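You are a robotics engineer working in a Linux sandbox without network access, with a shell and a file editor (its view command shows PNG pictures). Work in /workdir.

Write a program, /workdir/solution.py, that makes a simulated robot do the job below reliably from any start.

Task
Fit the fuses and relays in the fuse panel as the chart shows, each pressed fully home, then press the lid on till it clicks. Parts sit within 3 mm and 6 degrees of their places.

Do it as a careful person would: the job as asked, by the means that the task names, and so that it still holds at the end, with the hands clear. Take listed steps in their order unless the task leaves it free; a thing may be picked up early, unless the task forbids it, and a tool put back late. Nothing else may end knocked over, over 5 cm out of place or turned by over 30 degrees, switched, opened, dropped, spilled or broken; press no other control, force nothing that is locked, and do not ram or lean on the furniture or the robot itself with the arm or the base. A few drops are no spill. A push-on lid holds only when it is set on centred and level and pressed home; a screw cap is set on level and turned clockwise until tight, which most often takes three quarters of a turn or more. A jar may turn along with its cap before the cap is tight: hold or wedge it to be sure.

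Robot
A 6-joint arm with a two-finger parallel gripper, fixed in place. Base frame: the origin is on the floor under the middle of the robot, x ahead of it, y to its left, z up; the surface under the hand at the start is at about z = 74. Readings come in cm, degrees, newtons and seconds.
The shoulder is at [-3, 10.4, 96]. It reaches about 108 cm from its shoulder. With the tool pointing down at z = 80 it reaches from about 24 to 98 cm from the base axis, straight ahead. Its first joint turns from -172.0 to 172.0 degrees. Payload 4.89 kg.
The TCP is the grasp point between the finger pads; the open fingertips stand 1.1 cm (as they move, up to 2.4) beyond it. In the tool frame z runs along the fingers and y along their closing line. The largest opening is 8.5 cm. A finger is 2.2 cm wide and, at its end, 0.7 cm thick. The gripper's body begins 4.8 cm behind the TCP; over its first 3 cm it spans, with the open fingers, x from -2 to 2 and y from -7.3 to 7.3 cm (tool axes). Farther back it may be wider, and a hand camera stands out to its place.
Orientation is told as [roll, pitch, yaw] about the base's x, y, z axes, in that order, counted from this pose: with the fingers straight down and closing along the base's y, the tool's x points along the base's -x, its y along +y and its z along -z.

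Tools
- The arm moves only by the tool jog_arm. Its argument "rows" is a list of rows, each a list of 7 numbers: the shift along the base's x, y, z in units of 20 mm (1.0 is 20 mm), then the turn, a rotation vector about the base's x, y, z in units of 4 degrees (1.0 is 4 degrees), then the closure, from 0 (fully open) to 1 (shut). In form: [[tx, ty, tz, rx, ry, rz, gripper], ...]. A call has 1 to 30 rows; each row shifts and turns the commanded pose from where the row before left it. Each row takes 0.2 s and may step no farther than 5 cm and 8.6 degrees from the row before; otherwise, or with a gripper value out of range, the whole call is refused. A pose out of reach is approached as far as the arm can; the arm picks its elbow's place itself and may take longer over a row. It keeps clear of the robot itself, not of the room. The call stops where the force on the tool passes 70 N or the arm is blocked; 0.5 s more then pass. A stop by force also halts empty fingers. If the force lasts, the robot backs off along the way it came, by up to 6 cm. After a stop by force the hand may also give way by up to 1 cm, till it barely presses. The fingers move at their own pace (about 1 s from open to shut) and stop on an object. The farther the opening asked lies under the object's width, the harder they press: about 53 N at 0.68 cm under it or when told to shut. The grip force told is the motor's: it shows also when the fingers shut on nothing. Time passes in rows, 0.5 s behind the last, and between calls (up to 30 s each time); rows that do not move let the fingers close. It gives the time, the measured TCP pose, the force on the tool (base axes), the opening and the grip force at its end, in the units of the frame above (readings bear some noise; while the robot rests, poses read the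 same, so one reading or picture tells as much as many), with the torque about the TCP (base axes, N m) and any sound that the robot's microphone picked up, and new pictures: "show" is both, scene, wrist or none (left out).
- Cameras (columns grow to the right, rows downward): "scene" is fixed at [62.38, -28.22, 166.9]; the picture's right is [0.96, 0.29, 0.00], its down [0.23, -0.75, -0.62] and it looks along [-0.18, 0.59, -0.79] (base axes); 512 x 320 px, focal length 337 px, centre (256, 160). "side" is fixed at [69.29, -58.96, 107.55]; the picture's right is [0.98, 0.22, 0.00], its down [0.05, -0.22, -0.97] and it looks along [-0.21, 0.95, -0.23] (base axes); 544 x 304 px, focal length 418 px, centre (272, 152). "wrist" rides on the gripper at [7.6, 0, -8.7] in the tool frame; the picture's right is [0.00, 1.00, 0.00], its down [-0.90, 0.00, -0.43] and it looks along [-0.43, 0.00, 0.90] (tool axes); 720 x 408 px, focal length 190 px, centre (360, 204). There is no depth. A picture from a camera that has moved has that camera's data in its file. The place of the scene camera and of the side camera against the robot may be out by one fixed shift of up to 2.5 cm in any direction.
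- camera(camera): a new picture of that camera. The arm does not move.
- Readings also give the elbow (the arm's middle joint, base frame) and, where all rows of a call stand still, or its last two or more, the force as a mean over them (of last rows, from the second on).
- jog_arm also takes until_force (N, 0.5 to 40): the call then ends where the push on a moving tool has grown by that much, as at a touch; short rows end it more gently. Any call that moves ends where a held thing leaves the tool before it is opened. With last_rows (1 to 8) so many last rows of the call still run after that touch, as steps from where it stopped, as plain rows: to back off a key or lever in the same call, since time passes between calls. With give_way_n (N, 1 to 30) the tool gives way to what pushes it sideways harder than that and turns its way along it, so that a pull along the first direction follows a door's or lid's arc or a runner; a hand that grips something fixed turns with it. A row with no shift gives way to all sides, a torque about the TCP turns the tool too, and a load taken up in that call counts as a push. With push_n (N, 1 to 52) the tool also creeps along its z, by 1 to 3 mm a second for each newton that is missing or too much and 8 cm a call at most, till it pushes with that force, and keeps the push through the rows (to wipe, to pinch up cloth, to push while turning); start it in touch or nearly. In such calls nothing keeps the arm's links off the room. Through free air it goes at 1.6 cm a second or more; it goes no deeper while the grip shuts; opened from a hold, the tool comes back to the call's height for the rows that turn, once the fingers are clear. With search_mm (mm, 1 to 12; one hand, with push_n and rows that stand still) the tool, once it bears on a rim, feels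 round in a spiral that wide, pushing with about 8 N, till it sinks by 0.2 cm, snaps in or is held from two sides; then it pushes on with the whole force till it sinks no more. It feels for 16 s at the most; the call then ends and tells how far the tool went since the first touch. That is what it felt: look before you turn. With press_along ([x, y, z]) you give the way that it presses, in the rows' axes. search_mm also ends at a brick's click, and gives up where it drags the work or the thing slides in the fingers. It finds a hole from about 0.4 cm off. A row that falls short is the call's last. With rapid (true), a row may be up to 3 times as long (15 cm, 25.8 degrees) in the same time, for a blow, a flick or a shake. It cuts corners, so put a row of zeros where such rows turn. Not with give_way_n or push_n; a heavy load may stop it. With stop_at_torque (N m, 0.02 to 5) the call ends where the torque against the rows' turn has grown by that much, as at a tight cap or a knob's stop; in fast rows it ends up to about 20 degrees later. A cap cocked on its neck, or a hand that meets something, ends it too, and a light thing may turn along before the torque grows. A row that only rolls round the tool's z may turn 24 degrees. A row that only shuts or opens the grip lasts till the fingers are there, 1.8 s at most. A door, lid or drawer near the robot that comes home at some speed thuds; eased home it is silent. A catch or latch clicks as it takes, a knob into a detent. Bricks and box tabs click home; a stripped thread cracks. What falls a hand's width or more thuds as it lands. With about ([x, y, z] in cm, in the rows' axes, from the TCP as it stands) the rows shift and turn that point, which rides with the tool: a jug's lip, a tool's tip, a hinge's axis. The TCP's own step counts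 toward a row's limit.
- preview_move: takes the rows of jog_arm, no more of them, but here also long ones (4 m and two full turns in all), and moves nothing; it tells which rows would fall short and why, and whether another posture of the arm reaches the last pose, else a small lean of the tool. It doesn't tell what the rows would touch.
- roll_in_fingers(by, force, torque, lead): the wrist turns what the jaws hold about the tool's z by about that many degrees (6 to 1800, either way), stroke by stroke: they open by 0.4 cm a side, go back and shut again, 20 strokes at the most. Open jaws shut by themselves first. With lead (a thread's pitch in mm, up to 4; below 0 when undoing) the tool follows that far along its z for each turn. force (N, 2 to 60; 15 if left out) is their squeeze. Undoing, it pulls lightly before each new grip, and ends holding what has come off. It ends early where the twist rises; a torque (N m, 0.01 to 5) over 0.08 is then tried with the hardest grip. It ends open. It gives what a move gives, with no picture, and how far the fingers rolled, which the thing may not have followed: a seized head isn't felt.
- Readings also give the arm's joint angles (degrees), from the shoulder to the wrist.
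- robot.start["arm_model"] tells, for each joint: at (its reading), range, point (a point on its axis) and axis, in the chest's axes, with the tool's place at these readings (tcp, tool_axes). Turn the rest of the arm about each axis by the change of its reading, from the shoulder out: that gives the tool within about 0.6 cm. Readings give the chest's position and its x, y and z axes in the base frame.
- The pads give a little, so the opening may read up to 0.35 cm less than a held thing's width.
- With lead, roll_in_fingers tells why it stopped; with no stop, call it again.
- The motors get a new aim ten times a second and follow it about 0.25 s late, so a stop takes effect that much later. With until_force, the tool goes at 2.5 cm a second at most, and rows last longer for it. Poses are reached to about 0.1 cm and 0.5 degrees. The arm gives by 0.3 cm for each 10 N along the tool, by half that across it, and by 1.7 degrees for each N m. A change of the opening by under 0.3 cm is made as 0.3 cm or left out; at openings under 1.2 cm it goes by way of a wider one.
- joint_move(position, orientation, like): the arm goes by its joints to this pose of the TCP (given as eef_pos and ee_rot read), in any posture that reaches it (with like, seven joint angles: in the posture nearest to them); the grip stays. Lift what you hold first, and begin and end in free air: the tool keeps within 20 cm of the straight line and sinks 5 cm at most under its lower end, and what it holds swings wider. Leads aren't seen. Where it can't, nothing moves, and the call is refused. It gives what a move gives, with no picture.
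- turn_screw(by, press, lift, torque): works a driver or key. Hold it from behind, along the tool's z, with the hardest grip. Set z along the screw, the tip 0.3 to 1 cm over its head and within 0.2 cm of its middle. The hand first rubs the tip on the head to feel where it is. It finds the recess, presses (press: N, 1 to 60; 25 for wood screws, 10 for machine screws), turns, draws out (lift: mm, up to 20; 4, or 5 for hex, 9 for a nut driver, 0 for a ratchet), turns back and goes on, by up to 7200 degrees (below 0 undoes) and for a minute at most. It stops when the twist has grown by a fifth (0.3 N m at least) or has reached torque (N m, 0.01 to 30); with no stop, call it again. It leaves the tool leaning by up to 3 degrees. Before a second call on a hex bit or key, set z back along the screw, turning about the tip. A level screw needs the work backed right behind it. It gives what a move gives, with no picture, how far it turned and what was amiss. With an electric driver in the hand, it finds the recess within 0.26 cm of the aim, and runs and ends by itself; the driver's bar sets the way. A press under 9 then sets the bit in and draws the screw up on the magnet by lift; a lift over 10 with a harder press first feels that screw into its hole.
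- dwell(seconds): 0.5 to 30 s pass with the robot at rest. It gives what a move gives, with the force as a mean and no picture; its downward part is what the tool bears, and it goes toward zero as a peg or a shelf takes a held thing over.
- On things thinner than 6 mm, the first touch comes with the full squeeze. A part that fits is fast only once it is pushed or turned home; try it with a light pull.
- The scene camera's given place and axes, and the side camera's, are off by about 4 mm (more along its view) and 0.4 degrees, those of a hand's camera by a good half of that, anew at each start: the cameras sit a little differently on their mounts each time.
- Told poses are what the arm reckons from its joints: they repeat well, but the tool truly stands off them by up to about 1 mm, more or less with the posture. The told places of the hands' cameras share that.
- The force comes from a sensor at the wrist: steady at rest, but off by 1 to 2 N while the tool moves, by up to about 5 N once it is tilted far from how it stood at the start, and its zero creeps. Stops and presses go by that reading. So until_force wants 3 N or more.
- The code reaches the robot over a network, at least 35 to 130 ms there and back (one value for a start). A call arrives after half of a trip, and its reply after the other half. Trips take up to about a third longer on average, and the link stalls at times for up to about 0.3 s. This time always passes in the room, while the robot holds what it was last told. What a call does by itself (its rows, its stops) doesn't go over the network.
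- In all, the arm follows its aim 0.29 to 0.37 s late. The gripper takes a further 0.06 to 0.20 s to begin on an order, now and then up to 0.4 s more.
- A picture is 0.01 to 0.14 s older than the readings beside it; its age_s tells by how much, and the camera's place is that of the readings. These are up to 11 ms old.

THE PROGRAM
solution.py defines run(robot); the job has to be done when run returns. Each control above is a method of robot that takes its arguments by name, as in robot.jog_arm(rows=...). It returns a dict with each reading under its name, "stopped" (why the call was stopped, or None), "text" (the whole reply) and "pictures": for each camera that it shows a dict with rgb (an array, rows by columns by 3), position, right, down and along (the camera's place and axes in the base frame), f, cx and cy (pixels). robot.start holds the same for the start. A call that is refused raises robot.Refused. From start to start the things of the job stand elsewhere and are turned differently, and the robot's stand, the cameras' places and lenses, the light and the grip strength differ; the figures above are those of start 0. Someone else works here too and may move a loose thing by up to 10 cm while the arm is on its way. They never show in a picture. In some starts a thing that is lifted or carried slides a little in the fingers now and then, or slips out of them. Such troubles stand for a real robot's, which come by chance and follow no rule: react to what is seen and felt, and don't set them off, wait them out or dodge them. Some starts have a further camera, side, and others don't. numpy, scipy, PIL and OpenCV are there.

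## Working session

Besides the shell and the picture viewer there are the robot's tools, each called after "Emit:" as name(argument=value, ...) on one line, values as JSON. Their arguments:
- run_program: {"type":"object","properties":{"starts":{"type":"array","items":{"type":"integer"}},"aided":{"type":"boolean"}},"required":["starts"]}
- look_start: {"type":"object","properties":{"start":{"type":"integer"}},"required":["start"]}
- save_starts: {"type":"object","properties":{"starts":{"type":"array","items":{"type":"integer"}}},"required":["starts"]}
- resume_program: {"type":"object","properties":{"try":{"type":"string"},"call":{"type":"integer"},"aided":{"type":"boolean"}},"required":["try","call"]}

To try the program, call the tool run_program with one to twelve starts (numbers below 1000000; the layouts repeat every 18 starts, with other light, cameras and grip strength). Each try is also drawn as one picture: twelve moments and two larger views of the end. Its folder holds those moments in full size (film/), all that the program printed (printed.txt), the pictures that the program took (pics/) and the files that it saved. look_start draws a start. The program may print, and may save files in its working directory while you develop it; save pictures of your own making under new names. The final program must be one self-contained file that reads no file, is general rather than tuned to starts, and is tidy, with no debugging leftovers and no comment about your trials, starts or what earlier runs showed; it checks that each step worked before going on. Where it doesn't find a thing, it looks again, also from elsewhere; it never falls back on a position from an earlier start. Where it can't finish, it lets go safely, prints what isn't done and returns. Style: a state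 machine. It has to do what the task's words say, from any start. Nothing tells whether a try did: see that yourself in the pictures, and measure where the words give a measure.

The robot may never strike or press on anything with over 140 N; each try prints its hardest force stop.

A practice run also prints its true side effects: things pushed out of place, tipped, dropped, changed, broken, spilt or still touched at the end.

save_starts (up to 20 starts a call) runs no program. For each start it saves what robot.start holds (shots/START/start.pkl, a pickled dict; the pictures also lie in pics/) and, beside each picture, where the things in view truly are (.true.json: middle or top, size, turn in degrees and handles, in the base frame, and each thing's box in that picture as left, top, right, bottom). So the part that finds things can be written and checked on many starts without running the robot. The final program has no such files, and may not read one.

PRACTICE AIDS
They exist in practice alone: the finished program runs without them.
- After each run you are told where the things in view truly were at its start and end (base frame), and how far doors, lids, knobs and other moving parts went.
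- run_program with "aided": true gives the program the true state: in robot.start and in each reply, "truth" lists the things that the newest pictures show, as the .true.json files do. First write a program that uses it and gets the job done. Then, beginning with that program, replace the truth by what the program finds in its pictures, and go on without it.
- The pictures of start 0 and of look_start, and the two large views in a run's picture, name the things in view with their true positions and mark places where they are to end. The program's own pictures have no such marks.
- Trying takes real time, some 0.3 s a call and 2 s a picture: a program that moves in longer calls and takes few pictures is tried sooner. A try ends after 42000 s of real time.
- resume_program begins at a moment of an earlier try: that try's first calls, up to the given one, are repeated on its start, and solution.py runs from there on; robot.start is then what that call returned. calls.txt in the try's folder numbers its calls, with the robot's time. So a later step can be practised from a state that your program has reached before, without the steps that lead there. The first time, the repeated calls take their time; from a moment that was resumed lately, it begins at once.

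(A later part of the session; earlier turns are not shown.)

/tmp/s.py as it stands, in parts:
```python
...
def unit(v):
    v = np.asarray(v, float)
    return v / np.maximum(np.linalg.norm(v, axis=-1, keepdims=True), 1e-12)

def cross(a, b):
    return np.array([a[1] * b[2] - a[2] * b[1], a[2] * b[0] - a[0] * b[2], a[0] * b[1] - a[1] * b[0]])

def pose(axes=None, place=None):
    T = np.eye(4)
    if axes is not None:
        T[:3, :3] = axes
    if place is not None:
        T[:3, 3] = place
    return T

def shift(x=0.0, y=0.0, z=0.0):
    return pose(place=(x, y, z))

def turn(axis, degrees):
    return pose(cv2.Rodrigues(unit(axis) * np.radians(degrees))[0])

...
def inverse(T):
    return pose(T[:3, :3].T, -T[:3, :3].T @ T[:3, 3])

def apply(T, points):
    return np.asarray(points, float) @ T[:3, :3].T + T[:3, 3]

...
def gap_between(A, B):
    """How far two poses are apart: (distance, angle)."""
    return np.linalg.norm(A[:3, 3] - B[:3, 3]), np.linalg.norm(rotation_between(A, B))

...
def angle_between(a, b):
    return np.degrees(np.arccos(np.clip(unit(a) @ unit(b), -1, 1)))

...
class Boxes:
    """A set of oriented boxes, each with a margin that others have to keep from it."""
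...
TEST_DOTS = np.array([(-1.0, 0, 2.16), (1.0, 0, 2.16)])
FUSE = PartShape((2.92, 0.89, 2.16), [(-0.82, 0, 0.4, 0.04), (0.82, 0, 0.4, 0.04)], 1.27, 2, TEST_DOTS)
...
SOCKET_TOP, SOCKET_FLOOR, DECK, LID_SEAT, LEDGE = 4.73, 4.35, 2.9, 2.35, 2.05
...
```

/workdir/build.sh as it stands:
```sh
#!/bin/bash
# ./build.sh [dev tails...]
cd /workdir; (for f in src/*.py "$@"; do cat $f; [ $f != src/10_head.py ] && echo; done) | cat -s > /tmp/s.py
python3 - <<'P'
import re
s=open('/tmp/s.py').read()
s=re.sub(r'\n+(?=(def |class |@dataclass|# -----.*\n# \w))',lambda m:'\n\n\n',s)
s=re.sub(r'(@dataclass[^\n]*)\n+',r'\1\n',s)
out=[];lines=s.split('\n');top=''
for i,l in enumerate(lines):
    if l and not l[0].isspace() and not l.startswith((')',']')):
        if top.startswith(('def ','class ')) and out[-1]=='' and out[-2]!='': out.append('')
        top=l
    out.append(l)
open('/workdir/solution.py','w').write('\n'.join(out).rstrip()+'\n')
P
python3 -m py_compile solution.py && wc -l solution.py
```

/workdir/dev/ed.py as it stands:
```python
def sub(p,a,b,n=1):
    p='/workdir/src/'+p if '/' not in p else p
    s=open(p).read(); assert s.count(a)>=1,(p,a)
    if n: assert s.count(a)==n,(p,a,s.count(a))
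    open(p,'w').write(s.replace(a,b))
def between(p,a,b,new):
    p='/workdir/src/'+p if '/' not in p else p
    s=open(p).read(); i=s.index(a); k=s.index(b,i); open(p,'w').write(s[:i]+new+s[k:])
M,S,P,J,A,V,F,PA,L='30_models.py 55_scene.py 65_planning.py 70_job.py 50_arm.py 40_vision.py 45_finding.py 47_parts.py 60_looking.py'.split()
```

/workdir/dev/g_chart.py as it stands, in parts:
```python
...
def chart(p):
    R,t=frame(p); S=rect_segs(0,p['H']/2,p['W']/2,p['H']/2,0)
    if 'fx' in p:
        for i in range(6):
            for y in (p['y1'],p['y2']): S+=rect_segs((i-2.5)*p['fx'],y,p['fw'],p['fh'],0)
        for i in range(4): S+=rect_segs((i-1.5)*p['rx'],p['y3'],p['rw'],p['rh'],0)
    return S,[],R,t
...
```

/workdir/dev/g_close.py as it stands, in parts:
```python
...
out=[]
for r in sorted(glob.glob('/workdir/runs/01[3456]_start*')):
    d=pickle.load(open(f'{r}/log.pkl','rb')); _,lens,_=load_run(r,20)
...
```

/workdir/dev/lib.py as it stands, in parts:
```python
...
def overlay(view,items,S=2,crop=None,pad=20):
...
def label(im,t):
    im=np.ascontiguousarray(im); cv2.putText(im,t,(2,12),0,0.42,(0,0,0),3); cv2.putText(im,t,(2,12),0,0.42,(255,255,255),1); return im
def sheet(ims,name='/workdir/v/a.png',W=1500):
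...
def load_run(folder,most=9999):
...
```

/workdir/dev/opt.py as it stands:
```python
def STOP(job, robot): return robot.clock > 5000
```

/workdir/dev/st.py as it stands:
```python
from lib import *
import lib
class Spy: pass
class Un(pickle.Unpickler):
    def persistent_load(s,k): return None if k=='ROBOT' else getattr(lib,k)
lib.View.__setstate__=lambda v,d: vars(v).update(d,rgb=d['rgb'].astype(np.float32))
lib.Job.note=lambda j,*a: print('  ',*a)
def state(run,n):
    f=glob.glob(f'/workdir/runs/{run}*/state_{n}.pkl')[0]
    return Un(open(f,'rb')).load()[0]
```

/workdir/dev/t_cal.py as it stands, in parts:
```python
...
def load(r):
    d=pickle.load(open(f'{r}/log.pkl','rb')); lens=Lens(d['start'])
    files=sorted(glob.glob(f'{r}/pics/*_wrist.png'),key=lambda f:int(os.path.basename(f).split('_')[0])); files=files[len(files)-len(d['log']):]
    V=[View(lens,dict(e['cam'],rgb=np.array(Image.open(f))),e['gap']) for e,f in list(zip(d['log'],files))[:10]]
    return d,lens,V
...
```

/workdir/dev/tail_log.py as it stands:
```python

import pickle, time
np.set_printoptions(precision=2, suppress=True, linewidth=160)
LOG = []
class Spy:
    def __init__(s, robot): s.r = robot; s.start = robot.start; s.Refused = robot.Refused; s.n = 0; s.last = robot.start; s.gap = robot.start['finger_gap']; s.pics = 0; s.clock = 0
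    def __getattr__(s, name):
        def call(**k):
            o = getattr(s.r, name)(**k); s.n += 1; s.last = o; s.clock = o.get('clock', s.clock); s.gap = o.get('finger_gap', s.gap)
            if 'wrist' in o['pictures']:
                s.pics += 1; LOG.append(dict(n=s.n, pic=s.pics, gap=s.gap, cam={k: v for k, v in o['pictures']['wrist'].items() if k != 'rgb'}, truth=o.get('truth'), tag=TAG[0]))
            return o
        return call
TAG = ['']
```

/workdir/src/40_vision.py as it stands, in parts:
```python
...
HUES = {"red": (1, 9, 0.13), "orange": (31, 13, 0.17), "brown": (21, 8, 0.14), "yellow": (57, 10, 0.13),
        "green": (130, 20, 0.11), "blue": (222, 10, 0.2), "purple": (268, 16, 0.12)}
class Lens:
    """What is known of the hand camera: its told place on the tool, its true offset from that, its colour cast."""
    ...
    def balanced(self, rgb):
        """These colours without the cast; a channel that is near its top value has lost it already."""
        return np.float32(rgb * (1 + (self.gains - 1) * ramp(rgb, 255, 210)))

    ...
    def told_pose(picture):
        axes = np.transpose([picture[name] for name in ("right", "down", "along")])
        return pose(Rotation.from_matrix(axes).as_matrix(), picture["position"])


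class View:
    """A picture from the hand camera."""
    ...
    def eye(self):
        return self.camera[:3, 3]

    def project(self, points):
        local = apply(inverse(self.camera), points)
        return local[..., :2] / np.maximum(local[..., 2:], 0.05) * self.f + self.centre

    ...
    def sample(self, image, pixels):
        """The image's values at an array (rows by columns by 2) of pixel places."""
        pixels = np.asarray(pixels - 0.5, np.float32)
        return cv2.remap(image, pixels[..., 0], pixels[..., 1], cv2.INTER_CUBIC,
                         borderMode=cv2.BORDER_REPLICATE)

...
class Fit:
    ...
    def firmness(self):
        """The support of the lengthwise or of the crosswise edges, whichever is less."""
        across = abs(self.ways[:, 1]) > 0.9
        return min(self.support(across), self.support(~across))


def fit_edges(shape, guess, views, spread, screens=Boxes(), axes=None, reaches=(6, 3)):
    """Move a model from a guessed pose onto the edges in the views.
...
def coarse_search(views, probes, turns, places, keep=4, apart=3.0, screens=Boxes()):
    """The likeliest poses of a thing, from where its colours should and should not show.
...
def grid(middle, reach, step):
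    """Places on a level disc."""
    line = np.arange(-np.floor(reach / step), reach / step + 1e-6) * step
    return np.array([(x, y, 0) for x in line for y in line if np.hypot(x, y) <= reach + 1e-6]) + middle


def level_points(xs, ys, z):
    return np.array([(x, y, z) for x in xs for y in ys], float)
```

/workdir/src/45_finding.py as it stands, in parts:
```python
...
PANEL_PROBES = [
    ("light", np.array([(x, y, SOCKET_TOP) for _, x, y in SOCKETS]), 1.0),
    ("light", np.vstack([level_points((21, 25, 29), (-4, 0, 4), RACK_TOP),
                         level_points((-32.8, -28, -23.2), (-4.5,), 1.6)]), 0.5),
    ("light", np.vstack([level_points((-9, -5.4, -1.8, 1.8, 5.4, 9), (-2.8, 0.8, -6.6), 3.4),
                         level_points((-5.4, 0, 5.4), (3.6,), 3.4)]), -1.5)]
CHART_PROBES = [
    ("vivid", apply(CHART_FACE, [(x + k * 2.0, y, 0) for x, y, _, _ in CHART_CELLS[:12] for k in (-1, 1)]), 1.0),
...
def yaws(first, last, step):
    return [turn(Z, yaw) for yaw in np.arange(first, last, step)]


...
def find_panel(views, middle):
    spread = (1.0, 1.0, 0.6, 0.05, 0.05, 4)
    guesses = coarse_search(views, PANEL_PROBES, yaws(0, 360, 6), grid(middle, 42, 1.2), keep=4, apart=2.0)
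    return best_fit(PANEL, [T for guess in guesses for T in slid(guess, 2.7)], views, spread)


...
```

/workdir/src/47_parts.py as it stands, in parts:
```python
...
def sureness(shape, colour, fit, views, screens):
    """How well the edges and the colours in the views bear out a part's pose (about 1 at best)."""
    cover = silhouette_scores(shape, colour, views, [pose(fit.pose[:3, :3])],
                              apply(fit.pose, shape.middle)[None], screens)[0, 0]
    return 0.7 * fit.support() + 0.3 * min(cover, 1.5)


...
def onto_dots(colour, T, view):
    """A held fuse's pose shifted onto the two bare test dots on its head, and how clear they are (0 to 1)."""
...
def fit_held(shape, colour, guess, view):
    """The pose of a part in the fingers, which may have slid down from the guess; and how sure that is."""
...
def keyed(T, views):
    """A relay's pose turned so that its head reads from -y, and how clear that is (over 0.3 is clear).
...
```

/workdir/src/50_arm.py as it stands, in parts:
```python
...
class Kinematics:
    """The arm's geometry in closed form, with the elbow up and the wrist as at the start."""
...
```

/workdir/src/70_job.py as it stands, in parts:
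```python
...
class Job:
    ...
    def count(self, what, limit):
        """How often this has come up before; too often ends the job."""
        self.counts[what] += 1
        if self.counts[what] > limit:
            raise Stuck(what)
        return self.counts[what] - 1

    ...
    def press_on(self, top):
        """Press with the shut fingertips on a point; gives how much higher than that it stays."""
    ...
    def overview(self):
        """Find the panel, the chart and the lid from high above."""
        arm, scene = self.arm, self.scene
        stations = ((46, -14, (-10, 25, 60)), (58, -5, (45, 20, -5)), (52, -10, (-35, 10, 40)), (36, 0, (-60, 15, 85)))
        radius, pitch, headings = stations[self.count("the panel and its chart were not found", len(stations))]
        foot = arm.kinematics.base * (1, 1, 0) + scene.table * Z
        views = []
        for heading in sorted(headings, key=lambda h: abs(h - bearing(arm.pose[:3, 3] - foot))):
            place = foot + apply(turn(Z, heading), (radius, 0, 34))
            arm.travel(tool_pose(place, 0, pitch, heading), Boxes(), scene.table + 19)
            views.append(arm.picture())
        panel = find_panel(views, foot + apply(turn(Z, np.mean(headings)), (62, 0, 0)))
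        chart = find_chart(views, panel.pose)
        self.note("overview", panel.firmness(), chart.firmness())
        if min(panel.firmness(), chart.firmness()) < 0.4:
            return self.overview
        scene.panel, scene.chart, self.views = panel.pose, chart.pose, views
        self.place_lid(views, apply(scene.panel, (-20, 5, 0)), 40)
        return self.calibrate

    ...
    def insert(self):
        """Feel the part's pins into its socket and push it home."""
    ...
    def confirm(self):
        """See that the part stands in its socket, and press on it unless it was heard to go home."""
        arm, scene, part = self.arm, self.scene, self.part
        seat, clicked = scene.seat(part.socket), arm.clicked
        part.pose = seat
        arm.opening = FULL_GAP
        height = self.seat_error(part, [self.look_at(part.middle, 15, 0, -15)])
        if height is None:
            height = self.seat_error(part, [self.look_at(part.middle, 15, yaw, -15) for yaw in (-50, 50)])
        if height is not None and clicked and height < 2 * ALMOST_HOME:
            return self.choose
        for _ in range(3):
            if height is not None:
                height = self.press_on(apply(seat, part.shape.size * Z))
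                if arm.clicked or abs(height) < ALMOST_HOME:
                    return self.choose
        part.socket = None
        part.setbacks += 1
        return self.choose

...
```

View /workdir/v/a.png

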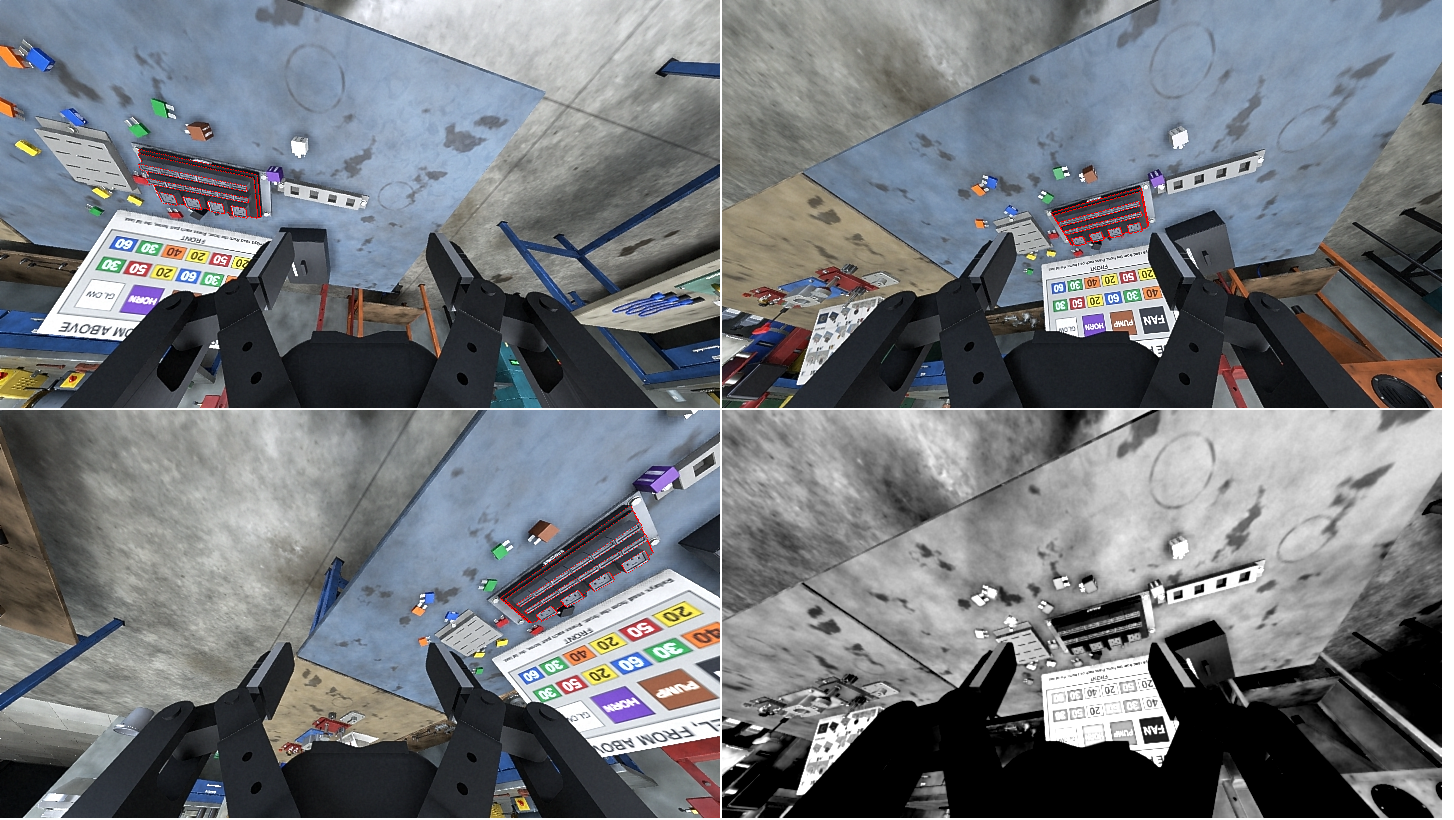

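```bash
cd /workdir/dev; cat > t_ov.py <<'E'
from lib import *
import multiprocessing as mp
cv2.setNumThreads(1)
NEW=PANEL_PROBES[:2]+[PANEL_PROBES[2][:2]+(-0.8,),("light", np.vstack([level_points((-11.2,11.2),(-6,-3,0,3,6),DECK),level_points((-8,-4,0,4,8),(-6.3,6.3),DECK)]), -1.0),
   ("light",level_points((-13.4,13.4),(-6,-3,0,3,6),0.6),0.5)]
def one(r):
    d,lens,V=load_run(r,3); P=d['res']['panel']; lens.gains=np.ones(3); lens.offset=np.eye(4)
    foot=Kinematics(d['start']).base*(1,1,0)+74*Z; mid=foot+apply(turn(Z,25),(62,0,0)); out=r[-11:]
    for pr in (PANEL_PROBES,NEW):
        G=coarse_search(V, pr, yaws(0, 360, 6), grid(mid, 42, 1.2), keep=12, apart=2.0)
        out+=' %s'%next((k for k,g in enumerate(G) if gap_between(g,P)[0]<3 and gap_between(g,P)[1]<8),99)
    return out
def work(rs,q): q.put([one(r) for r in rs])
R=sorted(glob.glob('/workdir/runs/01[3456]_start*'))
q=mp.Queue(); ps=[mp.Process(target=work,args=(R[k::2],q)) for k in (0,1)]; [p.start() for p in ps]
print('; '.join(sorted(q.get()+q.get())))
E
time OMP_NUM_THREADS=1 python3 t_ov.py
cat > /tmp/w6.py <<'E'
import sys; sys.path.insert(0,'/workdir/dev')
from st import *
d,lens,V=load_run('/workdir/runs/016_start24',195); j=state('016_start24',887); v=V[190]
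g=j.grasp; T=v.tool@inverse(g.tool)
print([t for t in v.truth if t['name']=='blue fuse' and t['centre'][2]>79.5], apply(T,(0,0,.445)))
sheet([overlay(v,[(FUSE,T,(255,0,255))],5,T[:3,3],70),overlay(v,[],5,T[:3,3],70)])
E
OMP_NUM_THREADS=1 python3 /tmp/w6.py
```

```text
/013_start0 0 0; /013_start1 0 0; /013_start2 0 0; /013_start3 0 0; /013_start5 0 0; /013_start8 1 0; /014_start4 0 0; /014_start6 0 0; /014_start7 0 0; /014_start9 0 0; 014_start10 0 0; 014_start11 0 0; 014_start12 0 0; 014_start13 0 0; 014_start14 0 0; 014_start15 0 0; 014_start18 0 0; 014_start26 0 0; 015_start13 0 0; 015_start16 0 0; 015_start17 1 0; 015_start19 0 0; 015_start20 0 0; 015_start21 0 0; 015_start23 0 0; 015_start26 0 0; 015_start29 0 0; 015_start31 0 0; 015_start36 0 0; 015_start44 0 0; 016_start19 0 0; 016_start22 1 0; 016_start24 0 0; 016_start25 0 0; 016_start27 0 0; 016_start28 0 0; 016_start30 0 0; 016_start32 0 0; 016_start37 0 0; 016_start39 0 0; 016_start44 0 0; 016_start62 8 0
[{'name': 'blue fuse', 'centre': [65.1, 26.0, 81.6], 'size': [2.9, 0.9, 3.4], 'yaw': -45.0, 'tilt': 0, 'foot_top_z': [79.9, 83.3]}] [65.86 25.21 80.24]
real	0m36.880s
user	1m11.941s
sys	0m0.680s
```

View /workdir/v/a.png

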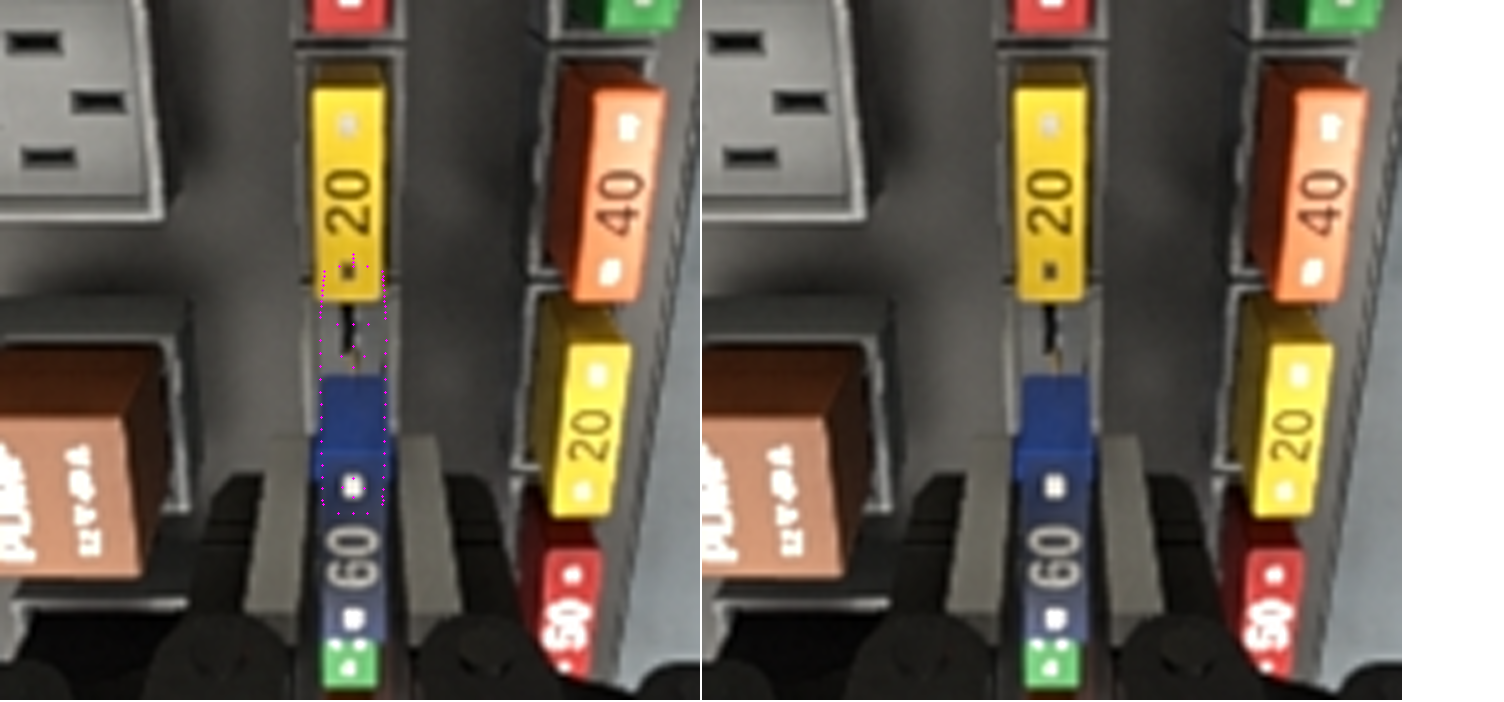

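```bash
cd /workdir/dev; python3 - <<'E'
from ed import *
sub(F,'''                         level_points((-5.4, 0, 5.4), (3.6,), 3.4)]), -1.5)]
''','''                         level_points((-5.4, 0, 5.4), (3.6,), 3.4)]), -0.8),
    ("light", np.vstack([level_points((-11.2, 11.2), (-6, -3, 0, 3, 6), DECK),
                         level_points((-8, -4, 0, 4, 8), (-6.3, 6.3), DECK)]), -1.0),
    ("light", level_points((-13.4, 13.4), (-6, -3, 0, 3, 6), 0.6), 0.5)]
''')
sub(F,"grid(middle, 42, 1.2), keep=4, apart=2.0)","grid(middle, 42, 1.2), keep=6, apart=2.0)")
sub(J,'''        radius, pitch, headings = stations[self.count("the panel and its chart were not found", len(stations))]
''','''        again = self.count("the panel and its chart were not found", len(stations))
        radius, pitch, headings = stations[again]
''')
sub(J,"if min(panel.firmness(), chart.firmness()) < 0.4:","if min(panel.firmness(), chart.firmness()) < 0.52 - 0.04 * again:")
E
cat > g_held.py <<'E'
# held fuses with their true pose -> held.pkl
from lib import *
out=[]
for r in sorted(glob.glob('/workdir/runs/01[3-9]_start*')):
    if r.endswith('014_start11'): continue
    d=pickle.load(open(f'{r}/log.pkl','rb')); _,lens,_=load_run(r,20)
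    files=sorted(glob.glob(f'{r}/pics/*_wrist.png'),key=lambda f:int(os.path.basename(f).split('_')[0])); files=files[len(files)-len(d['log']):]
    for e,f in zip(d['log'],files):
        if e['tag'] in('insert','stand'):
            tool=Lens.told_pose(e['cam'])@inverse(lens.mount)
            ts=[t for t in e['truth'] or [] if t['name'].endswith('fuse') and np.linalg.norm(t['centre']-tool[:3,3])<4.2 and abs(apply(inverse(tool),t['centre'])[1])<.4 and t['centre'][2]>(80.5 if e['tag']=='insert' else 77)]
            if len(ts)==1 and ts[0]['tilt']<4 and (e['gap']<1.1 or 2.6<e['gap']<3.1):
                out.append(dict(run=r[-11:],n=e['n'],t=ts[0],tag=e['tag'],start=dict(arm_model=d['start']['arm_model'],eef_pos=d['start']['eef_pos'],pictures=dict(wrist={a:b for a,b in d['start']['pictures']['wrist'].items() if a!='rgb'})),offset=lens.offset,gains=lens.gains,view=(e['cam'],f,e['gap'])))
pickle.dump(out,open('held.pkl','wb')); print(len(out))
E
cat > t_held.py <<'E'
from lib import *
import multiprocessing as mp
cv2.setNumThreads(1)
D=pickle.load(open('held.pkl','rb'))
def one(c):
    lens=Lens(c['start']); lens.offset,lens.gains=c['offset'],c['gains']; cam,f,g=c['view']
    v=View(lens,dict(cam,rgb=np.array(Image.open(f))),g); t=c['t']; col=t['name'].split()[0]
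    ax=unit(v.tool[:3,1]*(1,1,0)); R=np.transpose([ax,cross(Z,ax),Z]) if g>2 else np.transpose([cross(ax,Z),ax,Z])
    T0=pose(R,t['centre'])@shift(z=-.445); T0=shift(*-v.tool[:3,1]*apply(inverse(v.tool),T0[:3,3])[1])@T0
    E=[];ims=[]
    for sl in (0,0.6):
        T,s=fit_held(FUSE,col,shift(z=sl)@T0,v); e=(T-T0)[:3,3]@v.tool[:3,:3]; E.append([e[0],e[2],s])
        if np.hypot(e[0],e[2])>.45 or s<.42: ims.append(label(overlay(v,[(FUSE,T,(255,0,255))],2,apply(T0,FUSE.middle),45),f"{c['run'][-2:]} {sl} {e[0]:.1f} {e[2]:.1f} {s:.2f}"))
    return c['tag'],E,ims
def work(rs,q): q.put([one(r) for r in rs])
q=mp.Queue(); ps=[mp.Process(target=work,args=(D[k::2],q)) for k in (0,1)]; [p.start() for p in ps]
O=q.get()+q.get()
for tag in('insert','stand'):
  for k in (0,1):
    E=np.array([o[1][k] for o in O if o[0]==tag]); print(tag,k,len(E),'med',np.median(E,0),'bad',(np.hypot(E[:,0],E[:,1])>.45).sum(),'low',(E[:,2]<.42).sum(),'p95',np.percentile(abs(E[:,:2]),95,axis=0))
ims=sum((o[-1] for o in O),[])
if ims: sheet(ims[:48],W=1470)
E
export OMP_NUM_THREADS=1; python3 g_held.py; time python3 t_held.py
```

```text
1004
insert 0 465 med [-0.04  0.08  0.64] bad 26 low 3 p95 [0.27 0.36]
insert 1 465 med [-0.02  0.04  0.63] bad 35 low 4 p95 [0.29 0.4 ]
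stand 0 539 med [-0.02 -0.    0.73] bad 13 low 0 p95 [0.18 0.29]
stand 1 539 med [ 0.03 -0.09  0.72] bad 32 low 0 p95 [0.25 0.42]
real	0m33.566s
user	0m57.566s
sys	0m5.249s
```

View /workdir/v/a.png

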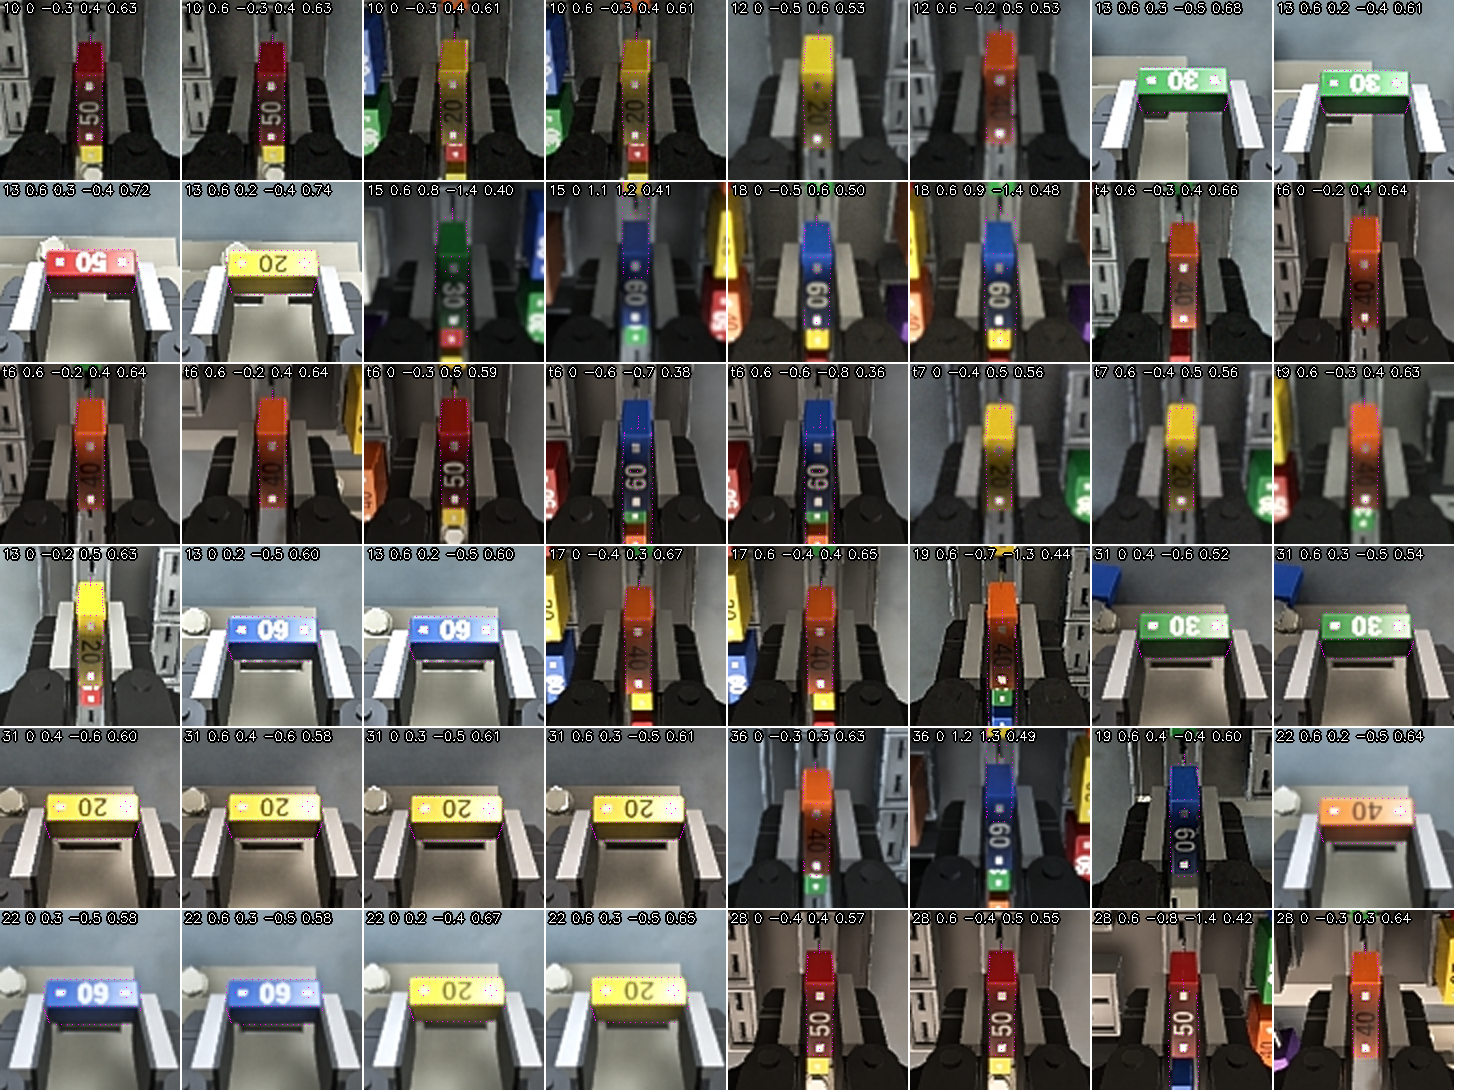

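```bash
cd /workdir/dev; cat > /tmp/w7.py <<'E'
import sys; sys.path.insert(0,'/workdir/dev')
from lib import *
D=pickle.load(open('held.pkl','rb')); im=np.full((500,1000,3),255,np.uint8)
A={'insert':[],'stand':[]}
for c in D:
    lens=Lens(c['start']); tool=Lens.told_pose(c['view'][0])@inverse(lens.mount); p=apply(inverse(tool),c['t']['centre']); sl=angle_between(tool[:3,2],-Z)
    A[c['tag']].append([p[0],p[2],sl,c['view'][2]])
for k,(tag,a) in enumerate(A.items()):
    a=np.array(a); a=a[(a[:,2]<2)&(a[:,3]<1.5)] if tag=='insert' else a[(abs(a[:,2]-40)<2)&(a[:,3]>2)]; m=np.median(a,0); print(tag,len(a),m,np.percentile(a[:,:2]-m[:2],(1,5,25,75,95,99),axis=0).T)
    for x,z,_,_ in a-m: cv2.circle(im,(int(250+500*k+x*150),int(200+z*150)),2,(0,0,0),-1)
    cv2.rectangle(im,(100+500*k,50),(400+500*k,350),(0,0,255))
cv2.imwrite('/workdir/v/a.png',im)
E
OMP_NUM_THREADS=1 python3 /tmp/w7.py
```

```text
insert 465 [0.01 2.61 0.21 0.88] [[-0.19 -0.14 -0.05  0.06  0.14  0.19]
 [-0.24 -0.18 -0.06  0.06  0.23  0.52]]
stand 5 [ 0.4   3.03 40.02  2.88] [[-0.43 -0.4  -0.29  0.04  0.15  0.17]
 [-0.23 -0.2  -0.07  0.09  0.19  0.21]]
```

View /workdir/v/a.png

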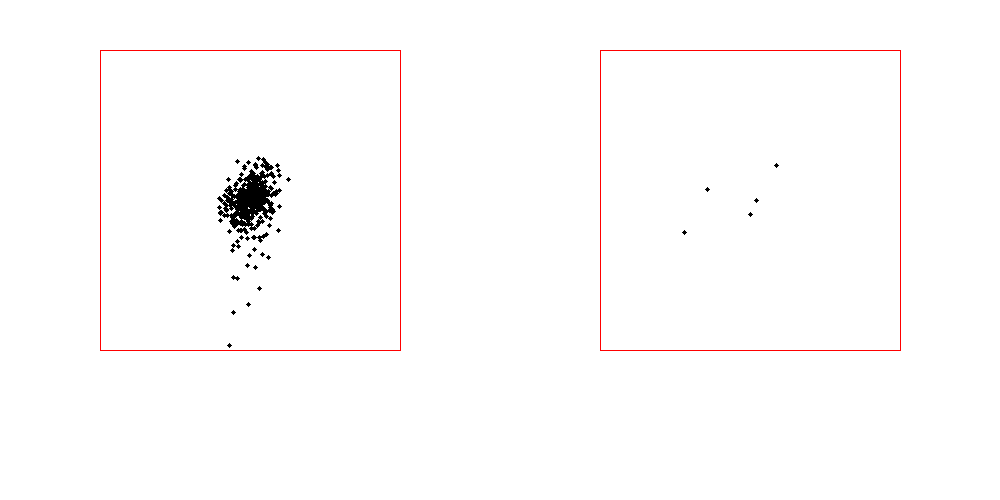

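```bash
cd /workdir/dev; python3 - <<'E'
from ed import *
between(PA,'def onto_dots(','def keyed(','''def onto_dots(colour, T, view):
    """A held fuse's pose shifted onto the two bare test dots on its head, and how clear they are (0 to 1).

    Shifts that the fuse's own weight could not have made count for less.
    """
    hue = cv2.cvtColor(np.float32([[(HUES[colour][0], 1, 1)]]), cv2.COLOR_HSV2RGB)[0, 0]
    tint = cv2.GaussianBlur(np.float32(view.lens.balanced(view.rgb) @ unit(hue - hue.mean())), (0, 0), 0.6)
    probes = apply(T, TEST_DOTS[:, None] + 0.3 * np.array([0 * X, X, -X, Y, -Y]))
    x, y, z = (steps.ravel() for steps in np.meshgrid(
        np.arange(-1.2, 1.21, 0.04), (-0.06, 0, 0.06), np.arange(-0.8, 1.5, 0.05)))
    slides = np.c_[x, y, z] @ view.tool[:3, :3].T
    values = view.sample(tint, view.project(slides[:, None] + probes.reshape(-1, 3))).reshape(-1, 2, 5)
    ring = np.sort(values[..., 1:], axis=2)
    dips = ((ring[..., :2].mean(2) - values[..., 0]) / (abs(ring).mean(2) + 15)).min(1)
    slope = abs(view.tool[2, 0] / view.tool[2, 2])
    astray = np.maximum(abs(x) - slope * np.maximum(z, 0), 0) + np.maximum(-z, 0)
    best = np.argmax(dips - 0.04 * np.hypot(x, z) - 0.3 * astray)
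    return shift(*slides[best]) @ T, dips[best]


def fit_held(shape, colour, guess, view):
    """The pose of a part in the fingers, which may have slid down from the guess; and how sure that is."""
    def fitted(start, spread, reaches, bonus=0.0):
        fit = fit_edges(shape, start, [view], spread, axes=view.tool[:3, :3], reaches=reaches)
        return fit.pose, sureness(shape, colour, fit, [view], Boxes()) + bonus

    fits = []
    if shape is FUSE and guess[:3, 2] @ unit(view.eye - guess[:3, 3]) > 0.6:
        start, clear = onto_dots(colour, guess, view)
        fits.append(fitted(start, (0.06, 0.04, 0.08, 0.2, 0.2, 0.2), (), 0.1))
        if clear > 0.1 and fits[0][1] > 0.5:
            return fits[0]
    fits.append(fitted(guess, (0.1, 0.04, 0.1, 0.3, 0.2, 0.3), (4, 3), 0.12))
    closing = view.tool[:3, 1]
    for slide in (0, 0.4, 0.8):
        start = shift(*slide * (closing[2] * closing - Z)) @ guess
        fits += [fitted(start, (0.3, 0.04, 0.3, 0.3, 0.2, 0.3), (8, 4), 0.08),
                 fitted(start, (0.3, 0.06, 0.3, 2, 8, 2), (8, 4))]
    return max(fits, key=lambda pair: pair[1])


''')
E
OMP_NUM_THREADS=1 python3 t_held.py
```

```text
insert 0 465 med [-0.01  0.03  0.64] bad 0 low 0 p95 [0.1  0.18]
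insert 1 465 med [-0.01  0.03  0.64] bad 0 low 0 p95 [0.03 0.19]
stand 0 539 med [-0.07  0.08  0.73] bad 7 low 0 p95 [0.23 0.23]
stand 1 539 med [-0.06  0.06  0.73] bad 13 low 0 p95 [0.25 0.28]
```

View /workdir/v/a.png

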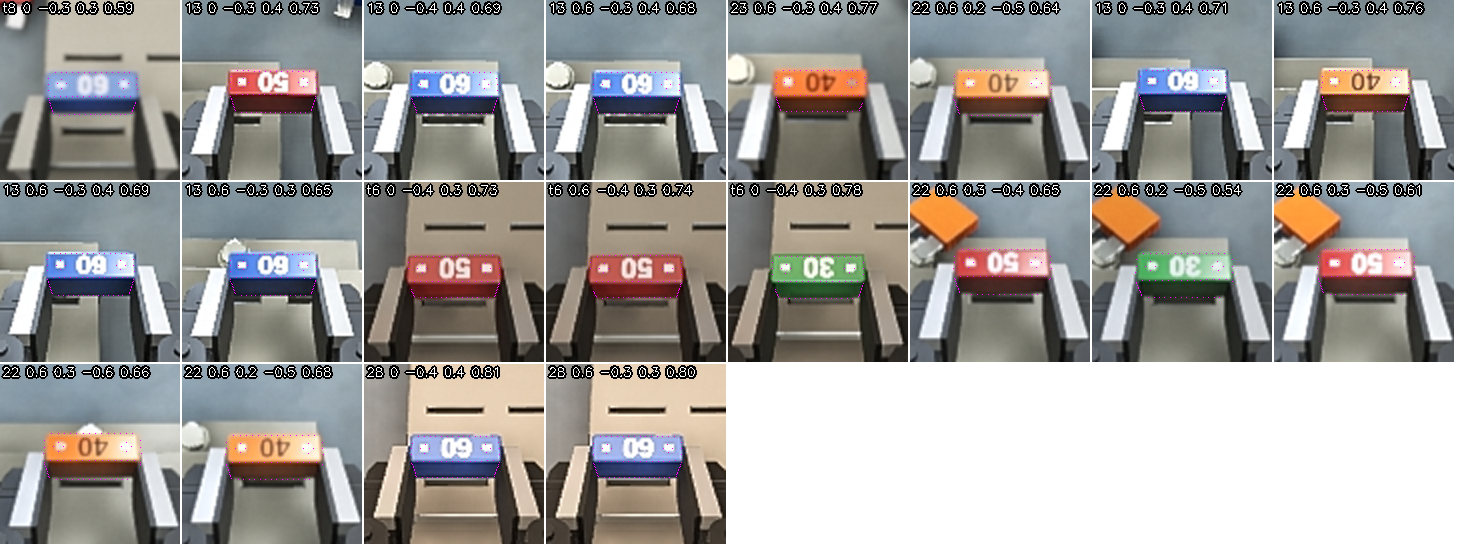

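```bash
cd /workdir/dev; python3 - <<'E'
from ed import *
sub(J,'''            if height is not None:
                height = self.press_on(''','''            if height is not None and -0.5 < height < part.shape.pin_length - 0.2:
                height = self.press_on(''')
E
cd ..; ./build.sh dev/tail_log.py dev/tail_run.py dev/opt.py
```

```text
2288 solution.py
```

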